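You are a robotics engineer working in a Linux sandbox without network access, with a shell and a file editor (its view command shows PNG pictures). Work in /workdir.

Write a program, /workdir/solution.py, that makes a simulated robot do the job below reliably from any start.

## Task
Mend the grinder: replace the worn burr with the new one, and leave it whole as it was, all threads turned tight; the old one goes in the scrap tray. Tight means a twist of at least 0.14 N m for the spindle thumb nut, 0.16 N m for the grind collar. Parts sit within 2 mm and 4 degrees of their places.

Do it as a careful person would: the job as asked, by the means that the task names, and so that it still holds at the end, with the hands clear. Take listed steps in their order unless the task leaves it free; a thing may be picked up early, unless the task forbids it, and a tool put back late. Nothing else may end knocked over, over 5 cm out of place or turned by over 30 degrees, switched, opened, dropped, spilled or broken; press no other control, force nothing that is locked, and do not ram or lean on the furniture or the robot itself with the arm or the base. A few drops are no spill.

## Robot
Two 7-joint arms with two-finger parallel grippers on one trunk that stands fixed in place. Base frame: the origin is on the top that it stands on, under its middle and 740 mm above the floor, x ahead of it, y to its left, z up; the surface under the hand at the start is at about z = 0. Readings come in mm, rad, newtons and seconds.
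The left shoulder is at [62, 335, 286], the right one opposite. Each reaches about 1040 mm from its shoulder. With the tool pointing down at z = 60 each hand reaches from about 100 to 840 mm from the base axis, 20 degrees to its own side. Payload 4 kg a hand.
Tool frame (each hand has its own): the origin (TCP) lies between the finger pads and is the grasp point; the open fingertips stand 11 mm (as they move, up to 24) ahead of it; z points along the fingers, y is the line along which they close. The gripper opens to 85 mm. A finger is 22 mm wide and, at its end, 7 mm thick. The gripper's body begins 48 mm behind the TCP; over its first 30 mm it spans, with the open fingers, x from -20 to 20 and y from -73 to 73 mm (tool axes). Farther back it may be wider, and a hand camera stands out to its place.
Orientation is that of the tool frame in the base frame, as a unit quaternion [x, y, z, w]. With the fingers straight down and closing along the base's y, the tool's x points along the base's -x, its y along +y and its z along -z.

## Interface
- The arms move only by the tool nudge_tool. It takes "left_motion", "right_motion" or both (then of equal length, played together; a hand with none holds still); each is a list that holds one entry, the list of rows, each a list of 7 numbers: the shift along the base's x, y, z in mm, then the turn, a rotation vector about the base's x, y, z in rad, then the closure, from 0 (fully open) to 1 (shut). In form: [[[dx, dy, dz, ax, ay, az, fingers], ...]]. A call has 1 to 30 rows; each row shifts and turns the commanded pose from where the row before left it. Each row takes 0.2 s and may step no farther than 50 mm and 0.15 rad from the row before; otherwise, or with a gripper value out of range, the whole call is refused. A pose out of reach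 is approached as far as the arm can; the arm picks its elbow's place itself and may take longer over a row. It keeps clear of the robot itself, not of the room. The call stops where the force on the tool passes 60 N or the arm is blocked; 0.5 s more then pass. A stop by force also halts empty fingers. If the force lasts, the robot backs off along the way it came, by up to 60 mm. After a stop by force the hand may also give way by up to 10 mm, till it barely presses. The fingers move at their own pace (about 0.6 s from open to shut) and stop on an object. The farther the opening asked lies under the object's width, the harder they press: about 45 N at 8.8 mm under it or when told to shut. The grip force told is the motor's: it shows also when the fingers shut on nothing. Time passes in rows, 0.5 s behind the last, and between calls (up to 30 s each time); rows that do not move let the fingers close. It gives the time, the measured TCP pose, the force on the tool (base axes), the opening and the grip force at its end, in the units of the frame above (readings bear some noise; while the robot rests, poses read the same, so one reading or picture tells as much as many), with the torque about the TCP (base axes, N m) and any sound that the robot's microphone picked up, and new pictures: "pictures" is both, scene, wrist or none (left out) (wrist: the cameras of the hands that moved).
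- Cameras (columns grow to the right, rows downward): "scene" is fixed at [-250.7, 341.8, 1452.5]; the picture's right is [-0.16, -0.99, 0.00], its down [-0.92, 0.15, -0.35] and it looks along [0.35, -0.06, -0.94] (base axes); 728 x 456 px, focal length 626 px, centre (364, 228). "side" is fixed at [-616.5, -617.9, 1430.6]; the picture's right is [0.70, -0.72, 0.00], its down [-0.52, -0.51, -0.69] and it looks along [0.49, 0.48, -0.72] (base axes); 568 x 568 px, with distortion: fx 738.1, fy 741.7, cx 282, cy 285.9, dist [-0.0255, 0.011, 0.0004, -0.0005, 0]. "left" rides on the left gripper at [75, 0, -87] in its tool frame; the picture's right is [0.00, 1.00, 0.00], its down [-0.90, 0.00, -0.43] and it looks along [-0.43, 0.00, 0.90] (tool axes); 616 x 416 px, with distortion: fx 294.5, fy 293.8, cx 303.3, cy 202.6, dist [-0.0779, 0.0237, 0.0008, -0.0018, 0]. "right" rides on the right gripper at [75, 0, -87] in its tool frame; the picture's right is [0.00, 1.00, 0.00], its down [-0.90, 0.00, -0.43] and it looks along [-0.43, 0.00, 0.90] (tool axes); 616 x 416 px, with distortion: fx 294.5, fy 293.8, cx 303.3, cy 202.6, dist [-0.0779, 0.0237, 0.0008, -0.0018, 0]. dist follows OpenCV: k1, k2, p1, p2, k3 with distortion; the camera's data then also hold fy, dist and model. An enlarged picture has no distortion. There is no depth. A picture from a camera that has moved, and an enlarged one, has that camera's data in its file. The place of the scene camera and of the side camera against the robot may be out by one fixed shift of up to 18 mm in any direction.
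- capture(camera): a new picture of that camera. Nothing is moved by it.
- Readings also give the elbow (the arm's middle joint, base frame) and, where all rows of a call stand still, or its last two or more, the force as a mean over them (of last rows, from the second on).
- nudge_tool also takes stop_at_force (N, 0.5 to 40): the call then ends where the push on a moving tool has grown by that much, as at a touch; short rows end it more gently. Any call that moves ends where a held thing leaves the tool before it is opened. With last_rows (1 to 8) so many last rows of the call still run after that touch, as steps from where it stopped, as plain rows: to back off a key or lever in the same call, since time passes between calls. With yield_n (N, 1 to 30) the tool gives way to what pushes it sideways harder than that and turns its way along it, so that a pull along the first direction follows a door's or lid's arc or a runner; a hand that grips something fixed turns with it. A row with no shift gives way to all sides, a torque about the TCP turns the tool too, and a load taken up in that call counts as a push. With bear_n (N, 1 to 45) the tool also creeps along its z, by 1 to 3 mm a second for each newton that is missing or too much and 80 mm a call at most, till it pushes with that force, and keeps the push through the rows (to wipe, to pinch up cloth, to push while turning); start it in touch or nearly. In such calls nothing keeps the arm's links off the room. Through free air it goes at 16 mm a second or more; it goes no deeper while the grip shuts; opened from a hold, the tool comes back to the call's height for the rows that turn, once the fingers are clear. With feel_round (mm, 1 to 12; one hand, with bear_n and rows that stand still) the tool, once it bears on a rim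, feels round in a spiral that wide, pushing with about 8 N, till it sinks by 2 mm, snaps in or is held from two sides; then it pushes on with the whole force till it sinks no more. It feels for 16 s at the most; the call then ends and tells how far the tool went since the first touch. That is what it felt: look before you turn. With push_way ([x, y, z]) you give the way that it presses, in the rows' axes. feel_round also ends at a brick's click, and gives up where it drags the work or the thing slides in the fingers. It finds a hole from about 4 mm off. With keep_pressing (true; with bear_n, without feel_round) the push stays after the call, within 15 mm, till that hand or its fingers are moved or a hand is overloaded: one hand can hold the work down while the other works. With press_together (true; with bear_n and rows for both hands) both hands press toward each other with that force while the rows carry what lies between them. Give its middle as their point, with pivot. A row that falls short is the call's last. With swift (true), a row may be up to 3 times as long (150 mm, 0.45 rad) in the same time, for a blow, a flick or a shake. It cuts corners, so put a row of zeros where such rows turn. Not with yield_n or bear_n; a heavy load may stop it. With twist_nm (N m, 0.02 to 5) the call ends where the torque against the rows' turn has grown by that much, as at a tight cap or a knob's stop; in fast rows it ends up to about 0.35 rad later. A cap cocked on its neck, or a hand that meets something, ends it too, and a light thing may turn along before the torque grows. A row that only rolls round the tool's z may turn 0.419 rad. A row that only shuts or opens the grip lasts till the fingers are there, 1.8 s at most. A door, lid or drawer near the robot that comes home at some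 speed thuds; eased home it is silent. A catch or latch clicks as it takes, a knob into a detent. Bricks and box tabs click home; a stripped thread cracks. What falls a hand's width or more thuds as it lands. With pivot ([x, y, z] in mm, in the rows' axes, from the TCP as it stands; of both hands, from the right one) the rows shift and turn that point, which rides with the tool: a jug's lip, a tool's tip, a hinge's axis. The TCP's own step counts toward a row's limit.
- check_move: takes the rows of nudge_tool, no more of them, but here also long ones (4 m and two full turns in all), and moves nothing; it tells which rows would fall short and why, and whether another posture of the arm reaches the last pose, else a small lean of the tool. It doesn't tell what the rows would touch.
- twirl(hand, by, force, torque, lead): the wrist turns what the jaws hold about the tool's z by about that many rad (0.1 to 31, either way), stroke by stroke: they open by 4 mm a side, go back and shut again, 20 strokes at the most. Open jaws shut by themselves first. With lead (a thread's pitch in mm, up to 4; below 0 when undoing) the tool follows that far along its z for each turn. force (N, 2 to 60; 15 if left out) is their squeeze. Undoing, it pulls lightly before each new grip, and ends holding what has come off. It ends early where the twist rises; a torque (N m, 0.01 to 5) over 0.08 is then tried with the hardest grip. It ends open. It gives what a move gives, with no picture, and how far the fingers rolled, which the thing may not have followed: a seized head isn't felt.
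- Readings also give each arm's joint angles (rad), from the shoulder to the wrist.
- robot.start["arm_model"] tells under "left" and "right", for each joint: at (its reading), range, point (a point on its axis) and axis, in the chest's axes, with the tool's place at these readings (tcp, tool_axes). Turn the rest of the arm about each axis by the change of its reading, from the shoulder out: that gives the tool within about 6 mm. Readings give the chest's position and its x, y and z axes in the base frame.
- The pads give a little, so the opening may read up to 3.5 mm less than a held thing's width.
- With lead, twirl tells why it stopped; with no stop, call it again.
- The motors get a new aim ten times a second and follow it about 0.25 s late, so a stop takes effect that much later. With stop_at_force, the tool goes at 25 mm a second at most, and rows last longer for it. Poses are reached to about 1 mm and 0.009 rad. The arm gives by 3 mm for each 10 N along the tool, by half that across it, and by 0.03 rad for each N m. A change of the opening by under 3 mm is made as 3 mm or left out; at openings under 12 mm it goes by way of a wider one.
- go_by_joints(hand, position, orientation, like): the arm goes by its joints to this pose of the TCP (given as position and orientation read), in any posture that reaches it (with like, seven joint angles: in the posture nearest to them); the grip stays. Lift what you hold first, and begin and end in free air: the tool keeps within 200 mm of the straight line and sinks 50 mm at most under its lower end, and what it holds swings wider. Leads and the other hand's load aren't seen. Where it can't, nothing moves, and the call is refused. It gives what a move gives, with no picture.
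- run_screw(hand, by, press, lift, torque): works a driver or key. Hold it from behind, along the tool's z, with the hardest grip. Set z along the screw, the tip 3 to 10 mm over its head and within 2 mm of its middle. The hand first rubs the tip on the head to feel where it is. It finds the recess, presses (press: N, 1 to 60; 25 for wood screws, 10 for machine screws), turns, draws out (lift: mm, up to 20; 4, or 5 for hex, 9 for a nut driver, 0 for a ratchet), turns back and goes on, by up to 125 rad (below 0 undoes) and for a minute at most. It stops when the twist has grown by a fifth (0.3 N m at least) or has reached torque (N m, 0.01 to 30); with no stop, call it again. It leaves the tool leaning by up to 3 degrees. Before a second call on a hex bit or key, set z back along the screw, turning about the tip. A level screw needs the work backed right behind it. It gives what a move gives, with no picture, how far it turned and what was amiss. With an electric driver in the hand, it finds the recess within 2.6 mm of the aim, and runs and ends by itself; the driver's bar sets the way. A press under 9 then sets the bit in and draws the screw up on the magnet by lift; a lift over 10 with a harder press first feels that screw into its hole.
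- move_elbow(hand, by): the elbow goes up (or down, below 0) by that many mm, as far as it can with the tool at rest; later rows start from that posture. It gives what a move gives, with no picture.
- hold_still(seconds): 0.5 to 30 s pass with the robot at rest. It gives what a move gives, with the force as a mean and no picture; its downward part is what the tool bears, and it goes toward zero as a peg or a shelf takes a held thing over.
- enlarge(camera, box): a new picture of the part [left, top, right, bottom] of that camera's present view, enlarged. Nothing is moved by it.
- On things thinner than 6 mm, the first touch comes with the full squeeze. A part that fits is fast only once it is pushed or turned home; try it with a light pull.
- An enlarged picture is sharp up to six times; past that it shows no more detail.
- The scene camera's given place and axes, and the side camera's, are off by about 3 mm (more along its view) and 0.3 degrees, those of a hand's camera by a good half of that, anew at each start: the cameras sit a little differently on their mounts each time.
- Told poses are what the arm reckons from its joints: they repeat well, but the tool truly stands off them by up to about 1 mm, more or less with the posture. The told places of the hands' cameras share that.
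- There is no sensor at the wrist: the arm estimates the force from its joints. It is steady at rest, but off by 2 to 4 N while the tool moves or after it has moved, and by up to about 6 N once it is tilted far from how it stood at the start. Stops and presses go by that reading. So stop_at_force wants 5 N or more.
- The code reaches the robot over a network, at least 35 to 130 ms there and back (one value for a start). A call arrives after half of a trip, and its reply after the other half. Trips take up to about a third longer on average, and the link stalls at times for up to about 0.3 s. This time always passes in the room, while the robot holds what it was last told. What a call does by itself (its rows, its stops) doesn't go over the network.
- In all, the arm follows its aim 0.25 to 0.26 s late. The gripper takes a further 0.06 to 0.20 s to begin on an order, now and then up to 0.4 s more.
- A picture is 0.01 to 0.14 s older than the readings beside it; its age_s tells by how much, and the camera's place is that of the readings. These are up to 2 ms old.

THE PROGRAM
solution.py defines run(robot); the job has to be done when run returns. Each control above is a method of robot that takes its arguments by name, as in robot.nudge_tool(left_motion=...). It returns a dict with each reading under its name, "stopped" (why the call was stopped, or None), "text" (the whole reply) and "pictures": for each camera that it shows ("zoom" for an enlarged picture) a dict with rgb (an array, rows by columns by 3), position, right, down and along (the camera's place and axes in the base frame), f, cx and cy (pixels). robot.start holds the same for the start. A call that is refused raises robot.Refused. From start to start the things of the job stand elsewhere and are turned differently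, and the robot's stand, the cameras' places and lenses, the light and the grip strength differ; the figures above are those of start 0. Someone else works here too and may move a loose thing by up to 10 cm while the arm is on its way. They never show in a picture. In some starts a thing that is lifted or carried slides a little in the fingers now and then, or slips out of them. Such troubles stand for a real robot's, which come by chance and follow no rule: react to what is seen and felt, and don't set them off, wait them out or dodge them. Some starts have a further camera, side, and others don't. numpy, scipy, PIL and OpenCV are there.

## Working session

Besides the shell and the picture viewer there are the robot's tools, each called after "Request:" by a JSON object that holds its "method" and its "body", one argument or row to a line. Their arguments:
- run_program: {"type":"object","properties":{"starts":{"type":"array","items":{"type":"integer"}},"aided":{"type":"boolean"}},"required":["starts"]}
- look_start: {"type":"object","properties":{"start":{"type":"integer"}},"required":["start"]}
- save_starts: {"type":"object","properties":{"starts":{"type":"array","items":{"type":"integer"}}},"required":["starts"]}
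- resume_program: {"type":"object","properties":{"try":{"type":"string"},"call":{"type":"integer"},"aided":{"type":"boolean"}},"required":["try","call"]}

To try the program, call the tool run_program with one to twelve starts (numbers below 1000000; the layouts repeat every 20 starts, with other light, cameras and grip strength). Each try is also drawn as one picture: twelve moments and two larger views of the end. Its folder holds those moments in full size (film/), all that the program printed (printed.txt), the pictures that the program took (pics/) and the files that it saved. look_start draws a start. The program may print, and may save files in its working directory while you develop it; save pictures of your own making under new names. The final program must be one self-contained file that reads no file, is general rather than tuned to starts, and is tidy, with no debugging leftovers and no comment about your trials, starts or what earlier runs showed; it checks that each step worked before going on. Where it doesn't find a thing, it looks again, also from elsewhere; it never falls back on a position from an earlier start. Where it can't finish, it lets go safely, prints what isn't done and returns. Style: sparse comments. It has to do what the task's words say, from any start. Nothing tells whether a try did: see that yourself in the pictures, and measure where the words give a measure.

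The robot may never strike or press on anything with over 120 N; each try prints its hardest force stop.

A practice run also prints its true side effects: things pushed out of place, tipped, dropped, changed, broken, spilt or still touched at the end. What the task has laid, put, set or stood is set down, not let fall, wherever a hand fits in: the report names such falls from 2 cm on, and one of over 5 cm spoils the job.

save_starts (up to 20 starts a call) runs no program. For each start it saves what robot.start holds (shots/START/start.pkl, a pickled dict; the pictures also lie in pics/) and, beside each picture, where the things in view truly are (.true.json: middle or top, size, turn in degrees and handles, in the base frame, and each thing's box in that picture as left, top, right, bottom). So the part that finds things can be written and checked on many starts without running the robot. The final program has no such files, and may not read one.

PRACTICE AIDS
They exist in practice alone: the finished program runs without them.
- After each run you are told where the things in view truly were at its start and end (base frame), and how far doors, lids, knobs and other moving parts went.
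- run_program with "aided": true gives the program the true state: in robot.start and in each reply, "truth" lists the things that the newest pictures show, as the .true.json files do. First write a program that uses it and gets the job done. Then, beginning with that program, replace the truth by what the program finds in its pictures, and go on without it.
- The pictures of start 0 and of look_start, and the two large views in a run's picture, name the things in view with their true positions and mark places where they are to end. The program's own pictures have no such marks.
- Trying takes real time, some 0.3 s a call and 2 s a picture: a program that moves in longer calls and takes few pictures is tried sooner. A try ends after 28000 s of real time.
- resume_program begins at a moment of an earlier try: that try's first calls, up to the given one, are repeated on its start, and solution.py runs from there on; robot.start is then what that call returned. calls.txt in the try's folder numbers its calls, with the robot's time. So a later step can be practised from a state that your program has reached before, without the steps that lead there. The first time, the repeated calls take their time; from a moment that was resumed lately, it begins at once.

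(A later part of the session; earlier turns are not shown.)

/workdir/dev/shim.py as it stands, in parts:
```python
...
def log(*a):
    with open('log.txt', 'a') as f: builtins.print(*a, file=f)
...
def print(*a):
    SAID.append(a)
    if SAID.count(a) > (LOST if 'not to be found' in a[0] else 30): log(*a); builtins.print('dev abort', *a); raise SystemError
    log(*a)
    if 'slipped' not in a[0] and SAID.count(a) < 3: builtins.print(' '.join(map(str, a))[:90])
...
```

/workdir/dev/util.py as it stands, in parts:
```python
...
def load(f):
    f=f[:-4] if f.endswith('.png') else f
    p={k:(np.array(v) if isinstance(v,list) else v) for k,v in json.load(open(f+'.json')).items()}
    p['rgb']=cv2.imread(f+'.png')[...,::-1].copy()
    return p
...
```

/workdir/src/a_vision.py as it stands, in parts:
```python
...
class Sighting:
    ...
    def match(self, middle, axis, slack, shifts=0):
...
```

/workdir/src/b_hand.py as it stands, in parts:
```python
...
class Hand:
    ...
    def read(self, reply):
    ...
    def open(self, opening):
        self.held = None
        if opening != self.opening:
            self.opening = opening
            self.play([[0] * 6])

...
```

```bash
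cd /workdir && cat src/d_job.py
```

```text
NECK = Part("neck", ((25, 6.5),), seat=121, face=6.5, circles=((25.15, -0.7), (24.15, 0), (22.35, 0)))
LOOK = (45, 0, 72)  # where a face lies in the tool's axes to be measured
ASKANCE = ((60, -68, 72), (0, 0, 72), (60, 68, 72))
ROLLS = np.array(sorted(np.arange(-9, 10) * 0.31, key=abs))
PITCHES = np.arange(-3, 6) * 0.195
STROKE = 1.45
LEVERS = np.array([500, 1, 1, 100, 300, 300])  # mm for each unit of a stance
BULGES = np.outer([0, -70, 70, -150], np.eye(6)[1])
DETOURS = np.random.default_rng(0).normal(0, [150, 70, 0, 60, 60, 60], (24, 6))


class Job:
    def __init__(self, robot):
        self.robot = robot
        self.hands = [Hand(robot, "right"), Hand(robot, "left")]
        self.parts = grinder_parts()
        *self.covers, self.worn, self.new = self.parts
        self.table = Table(self.parts, self.hands)
        self.fitter = None  # the hand that works on the grinder
        self.failed_grips, self.dead_ends = [], []
        self.laid_in_tray = False

    @property
    def hand(self):
        return self.hands[0]

    def seat(self, part):
        return at_height(self.table.axis, part.seat)

    # Moving about

    def route(self, goal, *then):
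        """The level stretch of a way to the goal that is clear and in reach, if there is one."""
        hand = self.hand
        if not all(map(hand.in_range, (goal, *then))):
            return None
        heights = np.maximum(self.table.heights(margin=12), 58)
        outline = hand.underside(max(hand.width, hand.opening))
        for bulges in (BULGES, DETOURS):
            ways = []
            for bulge in bulges:
                way = np.linspace(hand.now(), goal, 21) + np.outer(np.sin(np.linspace(0, np.pi, 21)), bulge / LEVERS)
                safe = max(s[2] + 22 - clearance(heights, hand.pose(s), outline) for s in way)
                way[:, 2] = np.linspace(*np.maximum(way[[0, -1], 2], safe), len(way))
                if all(map(hand.in_range, way[2::2])):
                    ways.append((safe + 2 * np.linalg.norm(bulge), way))
            ways.sort(key=lambda entry: entry[0])
            for _, way in ways[:3]:
                if hand.reaches([*way[::2], goal, *then]):
                    return way
        return None

    def travel(self, goals):
        """Goes to the first of these stances that can be reached: up, across and down."""
        hand = self.hand
        hand.ease_elbow()
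        for goal in goals:
            if np.abs((goal - hand.now()) * LEVERS).max() < 15:
                return hand.go(goal)
            way = self.route(goal)
            if way is not None:
                hand.rise(way[0, 2])
                hand.follow(way[1:])
                return hand.go(goal) if way[-1, 2] > goal[2] + 1 else None
        raise Setback(f"there is no way for the {hand.name} arm")

    def vantages(self, point, rolls, part=None, scales=(1, 1.3, 1.6, 2, 2.4), look=LOOK):
        """Stances with a clear line of sight to the point; upright ones first."""
        hand = self.hand
        heights = self.table.heights(margin=8, without=part)
        outline = hand.underside(max(hand.width, hand.opening))
        sight = look - hand.lens.origin
        for pitch, roll in product((0, 0.45), rolls):
            for scale in scales:
                target = hand.lens.origin + scale * sight
                stance = hand.over(point, roll, target, pitch)
                line = target - np.outer(range(55, 150, 10) if part else [], unit(sight))
                if hand.in_range(stance) and clearance(heights, hand.pose(stance), np.vstack([outline, line])) > 12:
                    yield stance
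                    break

    def choose_roll(self, part, foot, rolls=ROLLS):
        """A roll at which the hand can look at the part there and get its fingers round it."""
        hand = self.hand
        outline = hand.underside(part.opening, loaded=False)
        for margin in (12, 4):
            heights = self.table.heights(margin, without=part)
            for roll in rolls:
                grip = hand.over(foot + part.grip * UP, roll)
                if hand.in_range(grip) and clearance(heights, hand.pose(grip), outline) > 0.5:
                    look = next(self.vantages(foot + part.face * UP, [roll], part), None)
                    if look is not None and self.route(look, grip) is not None:
                        return roll
        return None

    def stand_aside(self):
        """Takes the hand out of the way and goes on with the other."""
        hand, other = self.hands
        inland = self.table.edge_distance()
        busy = [other.shoulder, self.table.axis, (other.shoulder + self.table.axis) / 2]
        busy += [part.foot[:2] for part in self.parts if part.state == "loose"]
        stances = [np.array([b, 320, 500, np.clip(hand.now()[3], -1.5, 1.5), 0, 0]) for b in np.arange(-1.5, 1.6, 0.1)]

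        def merit(stance):
            point = hand.pose(stance)[0]
            return min(apart(busy, point).min(), 480) + 3 * min(inland[cell_of(point)], 150) - 20 * abs(stance[0])

        self.travel(sorted(stances, key=merit, reverse=True))
        self.hands.reverse()

    # Looking

    def overviews(self):
        cameras = [name for name in ("scene", "side") if name in self.robot.start["pictures"]]
        return [self.table.note(View(self.robot.capture(camera=name)["pictures"][name])) for name in cameras]

    def hover(self, point, scale=2.2):
        """A picture from well above a point of the table."""
        hand = self.hand
        point = hand.shoulder + level(hand.bearing(point)) * np.clip(apart(point, hand.shoulder), 240, 640)
        self.travel(self.vantages(at_height(point, 20), (0, -1.5, 1.5), scales=np.linspace(scale, 2.5, 3)))
        return self.table.note(hand.view())

    def measure(self, part, foot, rolls=(0, -1.5, 1.5, -2.7, 2.7), reach=12, snap=2.5):
        """The foot of the part, if it stands near there. A height within snap is taken as expected."""
        face = foot + part.face * UP
        self.travel(self.vantages(face, rolls, part))
        view = self.hand.close_up(face, part.radius + reach + 2)
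        centre, support = view.find_face(part, face, reach)
        if support < 0.7 or abs(centre[2] - face[2]) > 11:
            return None
        if abs(centre[2] - face[2]) < snap:
            return at_height(view.hit(centre - view.origin, face[2]), foot[2])
        return centre - part.face * UP

    def on_grinder(self, part):
        foot = self.measure(part, self.seat(part))
        if foot is None or foot[2] != part.seat:
            return self.measure(part, self.seat(part), (-1.2, 1.2, 0), reach=25)
        return foot

    def get_ready(self):
        table, lid = self.table, self.covers[0]
        views = self.overviews() + [table.note(hand.view()) for hand in self.hands]
        any(map(table.note_tray, views))
        for place in likely_places(views, "gold", 14, self.new.radius)[:1]:
            self.new.foot, self.new.state = at_height(place, 0), "loose"
        for table.axis in likely_places(views, "timber", lid.seat + lid.face, lid.radius)[:3]:
            self.hands.sort(key=lambda hand: (330 < apart(hand.shoulder, table.axis) < 650, hand.name == "right"))
            self.stand_aside()
            self.fitter = self.hand
            foot = self.measure(lid, self.seat(lid), reach=28)
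            if foot is not None:
                table.note_front(self.calibrate(lid, foot))
                any(map(table.note_tray, self.overviews()))
                for part in (*self.covers, self.worn):
                    part.foot = self.seat(part)
                return
        raise Setback("the grinder is not to be seen")

    def calibrate(self, part, foot):
        """Finds the grinder's axis and the camera's error on its mount from views at three rolls."""
        hand = self.hand
        system, seen, views = [], [], []
        for rolls in ((-1.5, -1.0), (1.5, 1.0), (0,)):
            found = self.measure(part, foot, rolls, snap=0)
            if found is None:
                raise Setback(f"the {part.name} is not to be seen")
            views.append(self.table.note(hand.view()))
            system.append(np.c_[np.eye(3, 2), hand.turn.as_matrix()])
            seen.append(found - part.seat * UP)
        solution = np.linalg.lstsq(np.vstack(system), np.hstack(seen), rcond=None)[0]
        self.table.axis = solution[:2]
        hand.camera_error += solution[2:]
        return views

    def find_tray(self):
        table = self.table
        for shift in (0, 0, 90, -90):
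            if table.note_tray(self.hover((table.tray[0] if table.tray else table.axis) + shift, 1.8)):
                return
            seen_from_afar = any(map(table.note_tray, self.overviews()))
        if not seen_from_afar:
            raise Setback("the scrap tray is not to be seen")

    def inspect(self, part, place):
        """Notes how the part lies, if it is near the place."""
        views = []
        for look in ASKANCE:
            with suppress(Setback):
                self.travel(self.vantages(place, ROLLS, part, (1.2, 1.6, 2, 2.4), look))
                views.append(self.hand.close_up(place, 1.3 * part.radius + 26))
        if len(views) < 2:
            return False
        middle, axis, support = find_pose(part, views, place)
        taken = [other.middle for other in self.parts if other.state != "lost" and other.radius >= part.radius]
        if support < part.radius ** -0.5 or any(np.linalg.norm(middle - point) < 19 for point in taken + self.dead_ends):
            return False
        part.foot, part.axis, part.state = middle - part.waist * axis, axis, "loose"
        if axis[2] > 0.985 and part.foot[2] < 2.5:
            part.foot, part.axis = at_height(middle, 0), UP
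        elif axis[2] > 0.985 and apart(middle, self.table.axis) < 4 and -3 < part.foot[2] - part.seat < 10:
            part.state = "fitted"
        return True

    def guesses(self, part, last):
        """Where to look for a part: where it was, at patches on the table, then on the ledges."""
        table = self.table
        z = (part.radius + part.height / 2) / 2
        if apart(last, table.axis) < 150 and last[2] > 100:
            yield self.seat(part) + (part.waist + part.entry / 2) * UP
        if last[2] < 60:
            yield at_height(last, z)
        spots = [last[:2] + 80 * level(angle) for angle in (0, 2.1, 4.2)]
        unexplained = np.ones(GRID.shape[:2], np.float32)
        for count in range(14):
            for spot in spots:
                with suppress(Setback):
                    view = self.hover(spot)
                    table.note_tray(view)
                    unexplained *= view.plan(ndimage.binary_erosion(view.colours["table"], iterations=4), 1.4 * z) < 0.5
            best = table.likeliest_patch(unexplained, part, last)
            if apart(spots, best).min() < 150:
                yield at_height(best, z)
                unexplained[apart(GRID, best) < part.radius + 25] = 0
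            spots = [best]
            if count == 3:
                yield from sorted(table.ledges() + z * UP, key=lambda place: apart(place, last))

    def locate(self, part):
        last = at_height(self.table.axis, 80) if part.foot is None else part.middle
        part.state = "lost"
        self.hand.open(85)
        if not any(self.inspect(part, place) for place in self.guesses(part, last)):
            self.dead_ends.clear()
            raise Impasse(f"the {part.name} is not to be found")

    def neighbours(self, part, within):
        near = [other for other in self.parts if other is not part and other.state == "loose"]
        near.sort(key=lambda other: apart(other.middle, part.middle))
        return [other for other in near if apart(other.middle, part.middle) < within]

    def look_around(self, part):
        """Brings the map up to date on the things that may have been moved next to the part."""
        self.table.note_tray(self.hover(part.middle))
        for other in self.neighbours(part, 190):
            foot = self.measure(other, other.foot, reach=24)
            if foot is None or foot[2] != other.foot[2]:
                self.locate(other)
            else:
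                other.foot = foot

    # Picking up

    def grasp(self, part, roll):
        hand = self.hand
        hand.go(hand.over(at_height(part.foot, hand.aim[2]), roll))
        hand.go(hand.over(part.foot + (part.height + 30) * UP, roll))
        if hand.feel_to(part.foot[2] + part.grip, 9, step=5):
            raise Setback(f"the fingers met something at the {part.name}")
        hand.grip(part, part.width)

    def take_off(self, part):
        hand = self.hand
        hand.open(part.opening)
        foot = self.on_grinder(part)
        part.foot, part.axis = self.seat(part) if foot is None else foot, UP
        if foot is None:
            return
        self.grasp(part, 0)
        if part.thread:
            self.table.axis = foot[:2]
            self.unscrew(part)
        if hand.feel_to(hand.at[2] + 8, 40, step=4):
            raise Setback(f"the {part.name} sticks")
        part.state = "held"
        hand.rise(hand.at[2] + part.entry + 6)

    def pick_up(self, part):
        trust_map = False
        for _ in range(4):
            self.hand.open(part.opening)
            roll = self.choose_roll(part, part.foot)
            foot = None if roll is None else self.measure(part, part.foot, [roll], reach=24)
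            if foot is None or foot[2] != 0:
                return
            moved, part.foot = apart(foot, part.foot), foot
            if self.table.stray_near(self.table.note(self.hand.view()), foot) and not trust_map:
                trust_map = True
                with suppress(Setback):
                    self.look_around(part)
            elif moved < 2:
                self.grasp(part, roll)
                part.state = "held"
                return

    def take_upright(self, part):
        if part.state == "fitted":
            self.take_off(part)
        elif part.state == "loose" and part.axis[2] == 1 and part.foot[2] == 0:
            self.pick_up(part)
        return part.state == "held"

    def take(self, part):
        """Gets the part upright into the fingers from wherever it is."""
        for _ in range(5):
            if self.take_upright(part):
                return
            self.locate(part)
            if self.take_upright(part):
                return
            self.fetch(part, self.park)
        raise Impasse(f"the {part.name} can't be stood up")

    def grips(self, part):
        """Ways to take the part as it lies, each with a cost for the tilt that it would leave."""
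        tilt = np.arccos(part.axis[2])
        heading = np.arctan2(part.axis[1], part.axis[0]) - self.hand.bearing(part.middle)
        if np.sin(tilt) < 0.2:
            sides = [(roll, np.pi * (tilt > 1)) for roll in ROLLS]
        else:
            sides = [(wrap(heading), tilt), (wrap(heading + np.pi), -tilt)]
        for (roll, lean), pitch in product(sides, PITCHES):
            rest = np.clip(pitch + lean, PITCHES[0], PITCHES[-1])
            if 0.75 * np.arctan(part.radius / part.waist) < abs(pitch + lean - rest) < np.pi / 2:
                rest = np.clip(pitch + lean - np.sign(lean) * np.pi / 2, PITCHES[0], PITCHES[-1])
            strain = abs(pitch) * (0.2 + 0.4 * abs(np.cos(roll)))
            yield abs(pitch + lean - rest) + strain, roll, pitch, 2 * part.radius, rest
        if abs(part.axis[2]) < 0.2 and part.radius < 25:
            for side, pitch in product((-1, 1), PITCHES):
                yield 2 + abs(pitch), wrap(heading + side * np.pi / 2), pitch, part.height, 0.0

    def fetch(self, part, deliver):
        """Takes a part that lies badly and turns it toward upright on its way."""
        hand = self.hand
        options = []
        for play, margin, risk in ((PLAY, 4, 0), (9, 0, 0.8)):
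            heights = self.table.heights(margin, without=part)
            for (cost, roll, pitch, width, rest), depth in product(self.grips(part), (8, 5, 2.5, 0)):
                outline = np.vstack([hand.underside(width), hand.underside(width + play)])
                stance = hand.over(part.middle, roll, (0, 0, outline[:, 2].max() - depth), pitch)
                point, turn = hand.pose(stance)
                if hand.in_range(stance) and clearance(heights, (point, turn), outline) > 0.8:
                    cost += risk + 0.6 * np.exp(-depth / 2)
                    cost += sum((turn * failed.inv()).magnitude() < 0.3 for failed in self.failed_grips)
                    options.append((cost, stance, width, play, rest))
        options.sort(key=lambda option: option[0])
        for _, stance, width, play, rest in options[:40]:
            above = stance + np.eye(6)[2] * (np.ptp(part.points()[:, 2]) + 15)
            if self.route(above, stance) is not None:
                self.failed_grips.append(hand.pose(stance)[1])
                hand.open(width + play)
                self.travel([above])
                if hand.feel_to(stance[2], 9, step=5) and hand.at[2] > stance[2] + 3:
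                    raise Setback(f"the fingers met something at the {part.name}")
                hand.grip(part, width, rest)
                part.state, self.failed_grips = "held", []
                return deliver(part)
        self.make_room(part)

    def make_room(self, part):
        for other in self.neighbours(part, 130):
            if self.take_upright(other):
                return self.park(other)
        self.dead_ends.append(part.middle)
        raise Impasse(f"the {part.name} can't be taken where it is")

    # Setting down

    def landing(self, spot, tips=(0,)):
        """A clear stance in reach in which the load touches down at the spot."""
        hand = self.hand
        heights = self.table.heights(margin=8)
        outline = hand.underside(hand.width + PLAY)
        easiest = np.pi / 2 if abs(hand.rest_pitch) > 0.3 else 0
        for tip, roll in product(tips, sorted(ROLLS, key=lambda roll: abs(abs(roll) - easiest))):
            stance = hand.over(spot, roll, hand.to_tool(hand.held.middle), hand.rest_pitch + tip)
            point, turn = hand.pose(stance)
            stance[2] += spot[2] - (point + turn.apply(outline))[:, 2].min()
            if clearance(heights, hand.pose(stance), outline) > -0.5 and self.route(stance) is not None:
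                return stance
        return None

    def set_down(self, part, stance, floor):
        hand = self.hand
        self.travel([stance + np.eye(6)[2] * 18])
        if not hand.feel_to(stance[2] - 12, 6):
            raise Setback(f"the {part.name} met nothing to stand on")
        hand.open(round(hand.width) + PLAY)
        part.state = "loose"
        if part.axis[2] > 0.9:
            part.foot, part.axis = at_height(part.foot, floor), UP
        hand.rise(part.points()[:, 2].max() + 40)

    def parking_spots(self, part):
        """Bare places with room around them, well within reach; the best first."""
        table = self.table
        heights = table.heights()
        room, open_space = room_around(~table.seen_bare | (heights > 0)), room_around(heights > 60)
        reach, other = (apart(GRID, hand.shoulder) for hand in self.hands)
        far = np.maximum(reach, apart(GRID, self.fitter.shoulder))
        wants = [(room, part.radius + 55, 8), (open_space, 150, 4), (reach, 350, 4), (-far, -590, 4), (other, 330, 4)]
        cost = apart(GRID, table.axis) + sum(weight * np.maximum(least - value, 0) for value, least, weight in wants)
        cost[(room < part.radius + 20) | (reach < 280) | (far > 650) | (other < 220) | (GRID[..., 0] < 50)] = np.inf
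        while np.isfinite(cost.min()):
            spot = at_height(GRID.reshape(-1, 2)[cost.argmin()], 0)
            cost[apart(GRID, spot) < 40] = np.inf
            yield spot

    def park(self, part):
        for spot in self.parking_spots(part):
            stance = None if self.choose_roll(part, spot, ROLLS[:9]) is None else self.landing(spot)
            if stance is not None:
                self.travel(self.vantages(spot, (stance[3], *ROLLS), scales=(1.6, 2, 2.4)))
                view = self.table.note(self.hand.view())
                if view.plan(view.colours["table"])[apart(GRID, spot) < part.radius + 10].mean() > 0.97:
                    return self.set_down(part, stance, 0)
        raise Setback(f"there is no room for the {part.name}")

    def scrap(self, part):
        self.find_tray()
        spots = GRID[::3, ::3][self.table.in_tray(GRID[::3, ::3], -part.radius - 16)]
        for tips, spot in product([(0,), (-0.2, 0.2), (-0.4, 0.4)], spots[np.argsort(apart(spots, self.table.tray[0]))]):
            stance = self.landing(at_height(spot, TRAY_FLOOR), tips)
            if stance is not None:
                self.set_down(part, stance, TRAY_FLOOR)
                self.laid_in_tray = True
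                return
        raise Impasse("the scrap tray is out of reach")

    def is_scrapped(self, part):
        self.find_tray()
        foot = self.measure(part, part.foot, reach=20)
        if foot is None:
            self.locate(part)
        return self.table.in_tray(part.middle if foot is None else foot, -12)

    # Threads

    def regrip(self, part, z, roll):
        hand = self.hand
        hand.open(part.width + 10)
        part.foot, part.axis = at_height(self.table.axis, z - part.grip), UP
        hand.roll_to(at_height(part.foot, z), roll)
        hand.grip(part, part.width)

    def unscrew(self, part):
        """Each stroke ends with a light pull, which a free part follows."""
        hand = self.hand
        z, lead = hand.aim[2], part.lead / (2 * np.pi)
        pull = [[0, 0, 1.5, 0, 0, 0]] * 2
        for _ in range(24):
            start, before = hand.now()[3], hand.at[2]
            if hand.play(hand.rolling(STROKE - start, (STROKE - start) * lead + 1) + pull, twist_nm=0.7):
                hand.play(pull)
            risen = (hand.now()[3] - start) * lead
            if hand.at[2] > before + risen + 2:
                return
            z = min(z + risen, part.seat + part.grip + part.thread)
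            hand.play([[0, 0, hand.at[2] - hand.aim[2], 0, 0, 0]])
            self.regrip(part, z, -STROKE)
        raise Setback(f"the {part.name} does not come off")

    def screw_on(self, part):
        hand = self.hand
        turned = 0
        for _ in range(24):
            start = hand.now()[3]
            angle = -STROKE - start
            stopped = hand.play(hand.rolling(angle, angle * part.lead / (2 * np.pi) - 0.5), twist_nm=0.3)
            turned += (start - hand.now()[3]) / (2 * np.pi)
            if (stopped or turned > part.turns + 1) and self.tighten(part):
                return
            self.regrip(part, part.seat + part.grip + max(part.turns - turned, 0) * part.lead, STROKE)
        raise Setback(f"the {part.name} does not turn tight")

    def twist(self):
        self.hand.play(self.hand.rolling(-0.04))
        return self.hand.moment[2]

    def tighten(self, part):
        """Turns on in small steps till the twist is over the part's by well more than its noise."""
        hand = self.hand
        hand.open(part.width + 10)
        hand.roll_to(at_height(self.table.axis, hand.at[2] + 1), 0.6)
        idle = [self.twist() for _ in range(8)]
        hand.grip(part, part.width)
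        latest = []
        for _ in range(28):
            latest.insert(0, self.twist() - np.mean(idle))
            for count in range(2, min(len(latest), 8) + 1):
                if np.mean(latest[:count]) > part.tight + 0.25 * np.sqrt(1 / count + 1 / len(idle)):
                    return True
        return False

    # Putting together

    def put_on(self, part, below):
        hand = self.hand
        foot = self.on_grinder(below)
        if foot is None:
            raise Setback(f"the {below.name} is not to be seen on the grinder")
        if below is NECK or below.thread or apart(foot, self.table.axis) > 2:
            self.table.axis = foot[:2]
        offset = hand.held_foot * [1, 0, 0]
        rest = part.seat + part.grip + part.thread
        hand.go(hand.over(at_height(self.table.axis, hand.aim[2]), 0, offset))
        hand.go(hand.over(self.seat(part) + (part.grip + part.entry + 12) * UP, 0, offset))
        hand.feel_to(rest - 4, 6)
        if hand.at[2] > rest + 1.6:
            hand.play([[0] * 6] * 2, bear_n=12, feel_round=3)
        if abs(hand.at[2] - rest) > 1.6:
            raise Setback(f"the {part.name} does not go on")
        part.state = "fitted"

    def sits_right(self, part):
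        self.hand.open(part.opening)
        self.hand.rise(part.seat + part.height + 40)
        foot = self.on_grinder(part)
        return foot is not None and foot[2] == part.seat and apart(foot, self.table.axis) < (4 if part.thread else 1.6)

    # The whole job

    def put_aside(self, part):
        self.take(part)
        self.park(part)

    def throw_out(self, part):
        if not self.table.tray:
            self.find_tray()
        if self.laid_in_tray and self.is_scrapped(part):
            return
        self.take(part)
        self.scrap(part)
        if not self.is_scrapped(part):
            raise Setback(f"the {part.name} is not in the tray")

    def fit(self, part, below):
        if part.state == "fitted":
            self.put_aside(part)
        self.take(part)
        self.put_on(part, below)
        if part.thread:
            self.screw_on(part)
        if not self.sits_right(part):
            raise Setback(f"the {part.name} does not sit right")

    def bring_in(self, part):
        self.locate(part)
        self.fetch(part, self.scrap if part is self.worn else self.park)

    def steps(self):
        order = [NECK, self.new] + self.covers[::-1]
        return [
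            ("find the grinder", self.get_ready, ()),
            *[(f"take off the {part.name}", self.put_aside, (part,)) for part in self.covers],
            ("scrap the worn burr", self.throw_out, (self.worn,)),
            *[(f"fit the {part.name}", self.fit, (part, below)) for below, part in zip(order, order[1:])],
            ("check the scrap tray", self.throw_out, (self.worn,)),
        ]

    def let_go(self, part):
        hand = self.hand
        hand.feel_to(0, 6)
        hand.open(85)
        part.state = "lost"
        hand.rise(hand.at[2] + 60)

    def back_off(self):
        """Gets the hand clear and empty."""
        hand = self.hand
        with suppress(Setback, self.robot.Refused):
            if not hand.held or hand.held.state != "held":
                hand.open(min(hand.width + 14, 85))
            hand.rise(min(hand.at[2] + 60, 280))
        for put_down in (self.park, self.park, self.park, self.let_go):
            with suppress(Setback, self.robot.Refused):
                if hand.held:
                    put_down(hand.held)

    def attempt(self, step, *parts):
        patience = 9
        while patience > 0:
            try:
                step(*parts)
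                return True
            except (Setback, self.robot.Refused) as setback:
                print(f"Setback: {setback}")
                patience -= 3 if isinstance(setback, Impasse) else 1
                self.back_off()
        return False

    def accomplish(self, step, parts):
        """Does a step; if that fails, the other hand brings the part within reach for another go."""
        if self.attempt(step, *parts):
            return True
        if not parts or parts[0].state == "fitted" or not self.attempt(self.stand_aside):
            return False
        self.attempt(self.bring_in, parts[0])
        return self.attempt(self.stand_aside) and parts[0].state == "loose" and self.attempt(step, *parts)

    def mend(self):
        steps = self.steps()
        while steps and self.accomplish(*steps[0][1:]):
            steps.pop(0)
        with suppress(Setback, self.robot.Refused):
            self.hand.rise(300)
        print("Not done: " + ", ".join(step[0] for step in steps) if steps else "The grinder is mended.")


def run(robot):
    Job(robot).mend()
```

```bash
cd /workdir && python3 - <<'E'
import pickle,glob,numpy as np
for n in ('nut','collar'):
  for d in sorted(glob.glob('runs/030_*')):
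    f=glob.glob(d+'/**/'+n+'.pkl',recursive=True)
    if not f: print(d,n,'none'); continue
    idle,out,after,fin=pickle.load(open(f[0],'rb'))
    print(d[-7:],n,'idle %.2f sd %.2f after %.2f sd %.2f fin %.0f'%(np.mean(idle),np.std(idle),np.mean(after),np.std(after),fin))
    print('   ',' '.join('%.0f:%.2f'%(a,t) for t,a in out))
E
```

```text
start41 nut idle -0.01 sd 0.13 after -0.08 sd 0.07 fin 7
    -106:0.13 -104:0.05 -102:0.02 -99:-0.01 -97:0.02 -95:0.02 -92:0.07 -86:0.04 -84:-0.04 -82:0.11 -79:-0.05 -77:-0.06 -75:0.05 -72:-0.10 -70:-0.17 -67:-0.27 -65:-0.22 -63:0.02 -60:0.07 -58:0.08 -56:0.06 -53:-0.04 -51:-0.04 -49:0.04 -46:0.10 -44:0.07 -42:0.15 -39:-0.03 -37:0.04 -35:0.01 -32:-0.11 -30:-0.18 -28:-0.13 -25:-0.17 -23:-0.10 -21:-0.12 -18:-0.05 -16:-0.06 -14:-0.00 -11:0.04 -9:-0.04 -7:-0.08 -5:-0.08 -2:0.01 0:0.03 2:-0.10 4:0.10 6:0.20
start43 nut idle 0.12 sd 0.04 after 0.02 sd 0.05 fin 4
    -101:-0.03 -99:-0.09 -97:-0.05 -94:-0.08 -92:-0.03 -90:-0.04 -87:-0.02 -85:-0.03 -83:-0.03 -81:-0.03 -78:-0.05 -76:-0.06 -74:-0.05 -71:0.02 -69:-0.05 -67:0.01 -65:0.01 -62:-0.04 -60:-0.00 -58:-0.07 -56:-0.08 -53:-0.11 -51:0.06 -48:-0.04 -46:0.02 -44:-0.08 -42:-0.03 -39:-0.04 -37:-0.15 -35:-0.03 -33:-0.01 -30:-0.03 -28:0.04 -26:-0.03 -23:-0.08 -21:-0.00 -19:-0.10 -17:-0.19 -15:-0.12 -12:-0.05 -10:-0.08 -7:0.02 -5:0.05 -3:-0.03 -1:0.11 1:0.23 3:0.20 4:0.23
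start49 nut idle -0.09 sd 0.06 after -0.15 sd 0.07 fin 9
    -87:0.01 -84:-0.04 -82:-0.06 -80:-0.07 -78:-0.03 -76:-0.07 -73:-0.04 -71:-0.01 -69:-0.04 -67:-0.05 -65:-0.00 -62:0.07 -60:0.03 -58:0.07 -55:0.08 -53:0.08 -51:0.10 -49:0.10 -47:0.03 -45:0.06 -42:0.12 -40:0.07 -38:0.09 -36:0.08 -33:0.11 -31:0.04 -29:0.01 -27:-0.01 -24:-0.01 -22:-0.00 -20:-0.03 -17:0.02 -15:0.01 -13:0.05 -11:0.03 -8:-0.00 -7:-0.05 -5:0.01 -5:-0.04 -5:-0.00 -3:0.07 -1:0.07 0:0.14 2:0.17 4:0.11 6:0.24 8:0.26 9:0.29
start54 nut idle 0.09 sd 0.04 after 0.11 sd 0.09 fin 7
    -91:0.17 -89:0.10 -88:0.11 -85:0.07 -83:0.03 -81:-0.02 -81:-0.06 -82:0.09 -80:0.11 -78:0.20 -76:0.11 -74:0.10 -71:0.10 -69:0.14 -67:0.09 -65:0.09 -62:0.04 -60:-0.06 -58:-0.06 -55:0.07 -53:0.01 -51:0.03 -49:0.04 -47:0.02 -45:0.17 -42:0.11 -40:0.19 -38:0.12 -36:0.09 -33:0.09 -31:0.05 -29:0.13 -26:0.15 -24:0.20 -22:0.14 -20:0.11 -18:0.02 -15:0.04 -13:-0.00 -11:0.01 -9:-0.01 -6:0.07 -4:0.18 -2:0.03 0:0.20 2:0.23 5:0.26 6:0.27
start56 nut idle -0.09 sd 0.04 after -0.08 sd 0.04 fin 7
    -98:0.13 -96:0.08 -94:0.07 -91:0.03 -89:0.04 -87:0.01 -85:-0.05 -82:-0.03 -80:-0.04 -78:-0.10 -75:-0.12 -73:-0.08 -71:-0.10 -69:-0.06 -66:-0.08 -64:-0.05 -62:-0.03 -59:-0.01 -57:-0.06 -55:-0.01 -53:-0.00 -50:0.07 -48:0.11 -45:0.11 -43:0.14 -41:0.11 -39:0.05 -37:0.02 -34:0.02 -32:0.04 -30:0.03 -28:0.05 -25:0.04 -23:-0.01 -21:0.01 -18:0.01 -16:0.05 -14:0.07 -12:0.08 -9:0.03 -7:0.09 -5:0.13 -2:0.17 -1:0.15 2:0.30 3:0.41 5:0.42 7:0.46
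start59 nut idle -0.03 sd 0.06 after 0.08 sd 0.07 fin 7
    -105:-0.21 -103:0.03 -101:0.05 -98:0.04 -95:-0.05 -89:-0.03 -87:0.10 -85:0.06 -82:0.03 -80:0.03 -77:0.09 -75:0.11 -73:0.21 -71:0.06 -68:0.03 -66:0.07 -63:0.06 -61:0.16 -59:0.10 -56:0.08 -54:0.21 -51:0.00 -49:0.02 -47:-0.04 -45:0.03 -42:0.20 -40:0.08 -38:0.12 -35:0.01 -33:-0.06 -31:0.06 -29:-0.03 -26:-0.02 -24:0.04 -22:0.22 -19:0.16 -17:0.03 -15:0.10 -12:0.17 -10:0.08 -8:0.07 -5:0.01 -3:0.02 -1:0.15 1:0.16 3:0.29 5:0.22 7:0.35
start41 collar idle 0.01 sd 0.06 after -0.03 sd 0.08 fin 1
    -82:0.07 -79:0.01 -77:0.12 -75:0.06 -73:0.05 -70:0.07 -68:0.02 -66:-0.06 -63:-0.09 -61:-0.14 -59:-0.31 -57:-0.21 -54:-0.14 -52:-0.03 -50:-0.09 -47:-0.08 -45:-0.11 -43:-0.07 -41:-0.02 -38:-0.02 -36:-0.08 -33:-0.12 -32:-0.08 -29:-0.10 -27:-0.05 -25:0.01 -22:0.13 -20:0.12 -18:0.07 -16:0.23 -14:0.36 -11:0.34 -9:0.26 -6:0.04 -4:-0.01 -2:-0.12 1:-0.17 1:0.29 1:0.32 1:0.24 1:0.67 1:0.87
start43 collar idle 0.02 sd 0.04 after -0.01 sd 0.07 fin 0
    -81:-0.05 -79:0.07 -77:0.07 -74:0.11 -72:0.10 -70:-0.02 -68:-0.06 -65:-0.00 -63:0.04 -61:0.03 -58:0.04 -56:-0.10 -54:0.06 -52:0.01 -49:-0.01 -47:-0.02 -45:-0.04 -43:-0.00 -41:0.02 -38:-0.00 -36:0.03 -34:0.10 -32:0.06 -29:-0.01 -27:0.05 -25:-0.05 -23:-0.03 -20:0.01 -18:0.05 -16:0.13 -14:0.15 -12:0.18 -10:0.20 -7:0.21 -5:0.25 -3:0.23 -1:0.21 0:0.48 0:0.78 0:0.87
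start49 collar idle -0.05 sd 0.04 after -0.11 sd 0.06 fin 1
    -82:0.00 -79:-0.07 -77:-0.04 -75:0.01 -73:-0.02 -70:-0.04 -68:0.03 -65:0.11 -63:0.06 -61:0.07 -59:0.03 -57:0.05 -54:0.08 -52:0.01 -50:0.10 -48:0.04 -45:0.04 -43:0.00 -41:0.06 -39:-0.05 -36:-0.03 -34:-0.10 -31:-0.02 -29:-0.01 -27:0.03 -25:0.05 -22:0.09 -21:0.18 -18:0.22 -16:0.11 -14:0.14 -12:0.14 -9:0.10 -7:0.27 -5:0.32 -3:0.25 -1:0.20 1:0.54 1:0.83
start54 collar idle 0.08 sd 0.04 after 0.12 sd 0.04 fin 0
    -81:0.15 -79:0.16 -77:0.16 -75:0.14 -72:0.06 -70:0.12 -68:0.08 -65:0.12 -63:0.10 -61:0.06 -58:0.06 -56:0.07 -54:0.05 -52:0.03 -50:-0.01 -47:0.10 -45:0.04 -43:-0.03 -40:0.00 -38:0.05 -36:0.04 -33:0.02 -31:0.04 -29:0.09 -27:0.15 -24:0.16 -22:0.25 -20:0.14 -18:0.22 -15:0.20 -13:0.17 -11:0.18 -9:0.25 -6:0.36 -4:0.43 -2:0.36 0:0.48 0:1.42
start56 collar idle -0.11 sd 0.05 after 0.04 sd 0.02 fin 0
    -81:0.02 -79:0.04 -77:0.06 -74:0.06 -72:0.12 -70:0.11 -68:0.09 -65:0.15 -63:0.11 -61:0.07 -59:0.03 -56:-0.01 -54:-0.04 -52:0.01 -50:0.02 -47:0.03 -45:0.14 -43:0.12 -40:0.13 -38:0.12 -36:0.07 -33:0.06 -31:0.03 -29:0.09 -27:0.07 -24:0.07 -22:0.09 -20:0.10 -18:0.09 -15:0.17 -13:0.20 -11:0.22 -9:0.29 -6:0.13 -5:0.32 -2:0.39 0:0.35 0:1.08
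start59 collar idle 0.04 sd 0.09 after 0.02 sd 0.07 fin 0
    -82:0.08 -80:-0.06 -78:-0.14 -76:-0.07 -73:0.03 -71:-0.05 -69:0.04 -67:-0.05 -64:-0.13 -62:-0.07 -60:-0.07 -58:-0.03 -55:-0.04 -53:0.06 -51:0.03 -48:-0.13 -46:-0.04 -44:-0.10 -41:0.09 -39:0.13 -37:-0.14 -35:-0.24 -32:-0.07 -30:-0.06 -28:0.01 -26:-0.04 -23:-0.00 -21:0.13 -19:0.16 -17:0.24 -14:0.37 -12:0.24 -10:0.11 -8:0.30 -5:-0.15 -2:-0.01 -1:0.24 0:0.61 0:0.49 0:0.26 0:0.56 0:0.79 0:1.14
```

```bash
cd /workdir && cat dev/tight.py; python3 dev/tight.py 2>&1 | tail -45; cat dev/shim.py; cat dev/cfg.py
```

```text
import sys,re,glob,numpy as np
for d in sorted(sum((glob.glob('/workdir/runs/%s*'%r) for r in sys.argv[1:]),[])):
    L=open(d+'/log.txt').read().split('\n'); yaw={}; out=[]; on=None
    for i,l in enumerate(L):
        m=re.match(r'\s+TRUTH (.*?) \[(.*?)\] (\S+) (\S+)',l)
        if m:
            if m[1]==on: tot+=(yaw[on]-float(m[4])+120)%360-120
            yaw[m[1]]=float(m[4])
        m=re.match(r'  > screw_on \((.*)\)',l)
        if m: on=m[1]; tot=0; tries=0; mz=[]
        m=re.search(r' n1 d\S+.*? a-0.04 .* g (\S+) .* Mz (\S+)',l)
        if m and on: mz.append((float(m[1])>10,float(m[2])))
        if '< tighten' in l:
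            tries+=1
            if 'True' in l:
                idle=np.mean([v for g,v in mz if not g]); on_=[v-idle for g,v in mz if g]
                out.append('%s %4.0f° x%d n%2d %.2f'%(on[0],tot-(2160 if on=='nut' else 1080),tries,len(on_),np.mean(on_[-3:]))); on=None
            mz=[]
    print(d[14:].replace('_start',':'),*out,sep=' | ')


# ---- dev shim ----
import pickle, base64, zlib, time, traceback, builtins
np.set_printoptions(suppress=True, precision=2, linewidth=250)
NAMES = {'timber hopper lid': 'lid', 'amber bean hopper': 'hopper', 'grind collar': 'collar', 'outer burr ring': 'ring', 'spindle thumb nut': 'nut', 'worn burr': 'worn burr', 'new burr': 'new burr', 'scrap tray': 'tray', 'decaf grinder body': 'body', 'grinder leaflet': 'leaflet'}
def log(*a):
    with open('log.txt', 'a') as f: builtins.print(*a, file=f)
SAID = []
def print(*a):
    SAID.append(a)
    if SAID.count(a) > (LOST if 'not to be found' in a[0] else 30): log(*a); builtins.print('dev abort', *a); raise SystemError
    log(*a)
    if 'slipped' not in a[0] and SAID.count(a) < 3: builtins.print(' '.join(map(str, a))[:90])
class Spy:
    def __init__(s, robot, n=0):
        s._r, s.start, s.n, s.t, s.known, s.Refused = robot, robot.start, n, 0, {}, robot.Refused
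        s.truth(robot.start); SPY.append(s); s.fuse = None; s.busy = False; s.drops = 0; s.rng = np.random.default_rng()
    def truth(s, r):
        for t in r.get('truth', []) or []:
            n = NAMES.get(t['name'])
            if not n: continue
            v = (t['centre'], t['tilt'], t['yaw'])
            o = s.known.get(n)
            if o is None or np.abs(np.subtract(o[0], v[0])).max() > 0.5 or abs(o[1] - v[1]) > 1:
                log('        TRUTH', n, *v); s.known[n] = v
    def __getattr__(s, name):
        def call(**k):
            job = s.__dict__.get('job'); hd = job and job.hand
            if DROP and name == 'nudge_tool' and hd:
                if not (hd.held and hd.held.state == 'held'): s.fuse = None
                elif len(k) == 1 and not s.busy:
                    if s.fuse is None: s.fuse = s.rng.integers(2, 11) if s.rng.random() < DROP and s.drops < 1 else 9999
                    key = hd.name + '_motion'; rows = k[key][0]
                    if s.fuse < len(rows):
                        s.busy = True; s.drops += 1; shut = rows[0][6]; wide = max(1 - (hd.width + 5) / 85, 0)
                        log('DROP', hd.held.name)
                        s.nudge_tool(**{key: [rows[:max(s.fuse - 2, 0)] + [r[:6] + [wide] for r in rows[max(s.fuse - 2, 0):s.fuse + 1]]]})
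                        r = s.nudge_tool(**{key: [[[0] * 6 + [shut]]]})
                        s.busy = False; s.fuse = 9999
                        return dict(r, stopped='dropped for practice')
                    s.fuse -= len(rows)
            s.n += 1
            r = getattr(s._r, name)(**k)
            s.t = r.get('t', s.t)
            h = next((x for x in ('left', 'right') if x + '_motion' in k), k.get('hand'))
            extra = [l for l in r['text'].split('\n') if not l.startswith(('left_', 'right_', 'chest', 't:', 'stops so', 'truth')) and 'joints allow' not in l]
            if name == 'check_move':
                log(f'    #{s.n} check', r['text'][:300].replace('\n', ' | '))
            elif h:
                rows = np.array(k[h + '_motion'][0]) if h + '_motion' in k else np.zeros((1, 7))
                sh = np.array([62, 335 if h == 'left' else -335])
                off = local(r[h + '_elbow'], sh, unit(np.array(r[h + '_position'][:2]) - sh))[1]
                log(f'    #{s.n} t{s.t:.1f} {h[0]} n{len(rows)} d{rows[:, :3].sum(0).round(1)} a{rows[:, 5].sum():.2f} o{85 - 85 * rows[-1, 6]:.0f}', {a: b for a, b in k.items() if 'motion' not in a} or '', '->', r[h + '_position'], 'w', r[h + '_width'], 'g', r[h + '_gripper_force'], 'F', r[h + '_contact_force'], 'Mz', r[h + '_moment'][2], 'q7', r[h + '_joint angles'][6], 'el', round(off), [e[:150] for e in extra] or '')
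            else:
                log(f'    #{s.n} t{s.t:.1f} {name}', k)
            s.truth(r)
            return r
        return call
def _show(v):
    if isinstance(v, Part): return v.name
    if isinstance(v, View): return 'view'
    if isinstance(v, (tuple, list)): return '(' + ' '.join(map(_show, v)) + ')'
    if isinstance(v, float): return f'{v:.2f}'
    if isinstance(v, np.ndarray) and v.size > 6: return '[..]'
    return str(v)
def _trace(cls, name, before=False):
    f = getattr(cls, name, None)
    if f is None: return
    def g(self, *a, **k):
        if before: log('  >', name, _show(a)[:100])
        r = f(self, *a, **k)
        if not before or r is not None: log('  <', name, _show(a)[:100], '=', _show(r)[:300])
        return r
    setattr(cls, name, g)
for _n in TRACE_AFTER: _trace(Job, _n)
for _n in TRACE_BEFORE: _trace(Job, _n, True)
_trace(View, 'find_face')
_find_pose = find_pose; SPY = []
def find_pose(part, views, place):
    r = _find_pose(part, views, place); spy = SPY[0]; t = spy.known.get(part.name)
    c = r[0] + (part.height / 2 - part.waist) * r[1]
    log('  POSE', spy.n, part.name, 'at', place.round(), '->', c.round(1), 'tilt', round(np.degrees(np.arccos(r[1][2]))), 'head', round(np.degrees(np.arctan2(r[1][1], r[1][0]))), 'sup', round(r[2], 2), 'truth', t, 'err', t and round(np.linalg.norm(c - t[0]), 1))
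    pickle.dump(dict(part=part.name, place=place, truth=t, r=r, views=[dict(rgb=v.rgb.astype(np.uint8), origin=v.origin, axes=v.axes, f=v.f, c=v.c, dist=v.dist) for v in views]), open(f'insp{spy.n:04d}.pkl', 'wb'))
    return r
_grip = Hand.grip
def _g(self, part, width, rest=0.0):
    if np.abs(self.now()[4:]).max() > 0.1 or rest: log('  GRIP', part.name, 'width', width, 'stance', self.now(), 'rest', round(rest, 2), 'joints', self.joints)
    return _grip(self, part, width, rest)
Hand.grip = _g
def _state(job):
    return dict(parts=[dict(p.__dict__) for p in job.parts], table={k: v for k, v in job.table.__dict__.items() if k not in ('parts', 'hands')},
                hands=[{k: v for k, v in h.__dict__.items() if k not in ('robot', 'held', 'lens')} | {'lens': {k: (v if k != 'rgb' else v[..., :0]) for k, v in h.lens.__dict__.items()}} for h in job.hands], n=job.robot.n, cams=list(job.robot.start['pictures']))
def run(robot):
    spy = Spy(robot)
    first = 0
    if RESUME:
        st = pickle.loads(zlib.decompress(base64.b64decode(RESUME)))
        first, spy.n = st['step'], st['n']
        job = Job.__new__(Job); job.robot = spy; job.failed_grips = []; job.dead_ends = []
        job.parts = grinder_parts(); *job.covers, job.worn, job.new = job.parts
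        for p, d in zip(job.parts, st['parts']):
            for k in STATE_FIELDS:
                if k in d: setattr(p, k, d[k])
        job.hands = []
        for d in st['hands']:
            h = Hand.__new__(Hand); h.__dict__.update(d); h.robot = spy; h.held = None; h.rest_pitch = 0
            h.lens = View.__new__(View); h.lens.__dict__.update(d['lens']); job.hands.append(h)
        job.table = Table(job.parts, job.hands); job.table.__dict__.update(st['table'])
        job.fitter = job.hand; job.laid_in_tray = first > 6
        for p in job.parts:
            if p.state == 'fitted' and p.foot is None and first: p.foot = job.seat(p)
        spy.start = dict(robot.start, pictures=dict.fromkeys(st['cams']))
    else:
        job = Job(spy)
    spy.job = job; attempt = job.accomplish; count = [first]; steps = job.steps()
    def wrapped(*a):
        log('STEP', count[0], steps[min(count[0], len(steps) - 1)][0], 'call', spy.n, 't', spy.t, 'cpu', round(time.process_time(), 1))
        open(f'state{count[0]:02d}.txt', 'w').write(base64.b64encode(zlib.compress(pickle.dumps(dict(_state(job), step=count[0])))).decode())
        if count[0] >= STOP: raise SystemError('stop')
        count[0] += 1; spy.drops = 0
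        r = attempt(*a)
        if count[0] == 1: log('  camera', job.hand.camera_error, 'axis', job.table.axis, 'front yaw', job.table.front is not None and np.degrees(np.arctan2(job.table.front[0], -job.table.front[1])).round(), 'tray', job.table.tray, 'burr', job.new.foot)
        return r
    job.accomplish = wrapped
    job.steps = lambda: steps[first:]
    try:
        if 'experiment' in globals(): experiment(job, spy)
        else: job.mend()
    except SystemError: pass
    except Exception: log(traceback.format_exc()); builtins.print(traceback.format_exc()[-400:])
    log('END call', spy.n, 't', spy.t, 'cpu', round(time.process_time(), 1))
TRACE_AFTER = ['measure', 'choose_roll', 'tighten', 'sits_right', 'is_scrapped', 'landing']
TRACE_BEFORE = ['grasp', 'unscrew', 'screw_on', 'set_down', 'hover', 'put_on', 'park', 'pick_up', 'scrap', 'locate', 'fetch', 'inspect', 'make_room', 'look_around']
STATE_FIELDS = ['foot', 'state', 'axis']
DROP = 0
LOST = 1
```

```bash
cd /workdir && python3 - <<'E'
import re,glob
for d in sorted(glob.glob('runs/02[6-9]*')):
    L=open(d+'/log.txt').read().split('\n'); on=None; out=[]
    for l in L:
        m=re.match(r'  > (screw_on|unscrew) \((.*)\)',l)
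        if m:
            if on: out.append(f'{on} {n}/{st}')
            on=m[1][:2]+m[2][0]; n=st=0
        if on and 'twist_nm' in l:
            n+=1; st+= ('twist' in l.split('el ')[-1] or 'torque' in l.split('el ')[-1])
    if on: out.append(f'{on} {n}/{st}')
    print(d[5:],*out,sep=' | ')
E
```

```text
026_start44 | unc 7/0 | unn 14/0 | scn 14/1 | scc 7/1
026_start48 | unc 7/0 | unn 14/0 | scn 15/2 | scc 7/1
026_start50 | unc 7/0 | unn 14/0 | scn 14/1 | scc 7/1
026_start51 | unc 7/0 | unn 14/0 | unn 1/0 | scn 14/1 | scc 7/1
026_start53 | unc 7/0 | unn 14/0 | scn 14/2 | scc 7/1
026_start54 | unc 7/0 | unn 14/0 | scn 14/1 | scc 8/1
026_start55 | unc 7/0 | unn 14/0 | scn 14/1 | scc 8/1
026_start56 | unc 7/0 | unn 14/0 | scn 14/1 | scc 7/1
026_start57 | unc 7/0 | unn 14/0 | scn 14/1 | scc 7/1
026_start58 | unc 7/0 | unn 14/0 | scn 14/1 | scc 7/1
026_start59 | unc 7/0 | unn 14/0 | scn 14/1 | scc 7/1
027_start40 | unc 7/0 | unc 4/3 | unn 14/0
027_start41 | unc 7/0 | unn 14/0 | scn 14/2 | scc 8/2
027_start42 | unc 7/0 | unn 14/0
027_start43 | unc 7/0 | unn 14/0 | scn 14/1 | scc 8/1
027_start45 | unc 7/0
027_start46 | unc 7/0 | unn 14/0
027_start47 | unc 8/0 | unn 14/0
027_start49 | unc 7/0 | unn 14/0 | scn 14/1 | scc 7/1
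028_start40 | unc 7/0 | unn 14/0
028_start42 | unc 7/0 | unn 14/0 | scn 14/1 | scc 7/1
028_start44 | unc 7/0 | unn 14/0 | scn 14/1 | scc 7/1
028_start46 | unc 7/0 | unn 14/0
028_start47 | unc 7/0 | unn 14/0 | scn 14/1 | scc 7/1
028_start48 | unc 7/0 | unn 14/0 | scn 14/3 | scc 8/2
028_start51 | unc 7/0 | unn 14/0 | scn 14/1 | scc 8/1
028_start52 | unc 7/0 | unn 14/0 | scn 16/5 | scc 8/2
028_start58 | unc 7/0 | unn 14/0 | scn 14/3 | scc 7/1
028_start59
029_start44 | unc 7/0 | unc 4/4 | unn 14/0 | scn 14/1 | scc 7/1
029_start47 | unc 8/0 | unn 14/0 | scn 14/1 | scc 7/1
029_start51 | unc 7/0 | unn 14/0 | scn 14/1 | scc 7/1
029_start57 | unc 7/0 | unn 14/0 | scn 14/2 | scc 7/2
```

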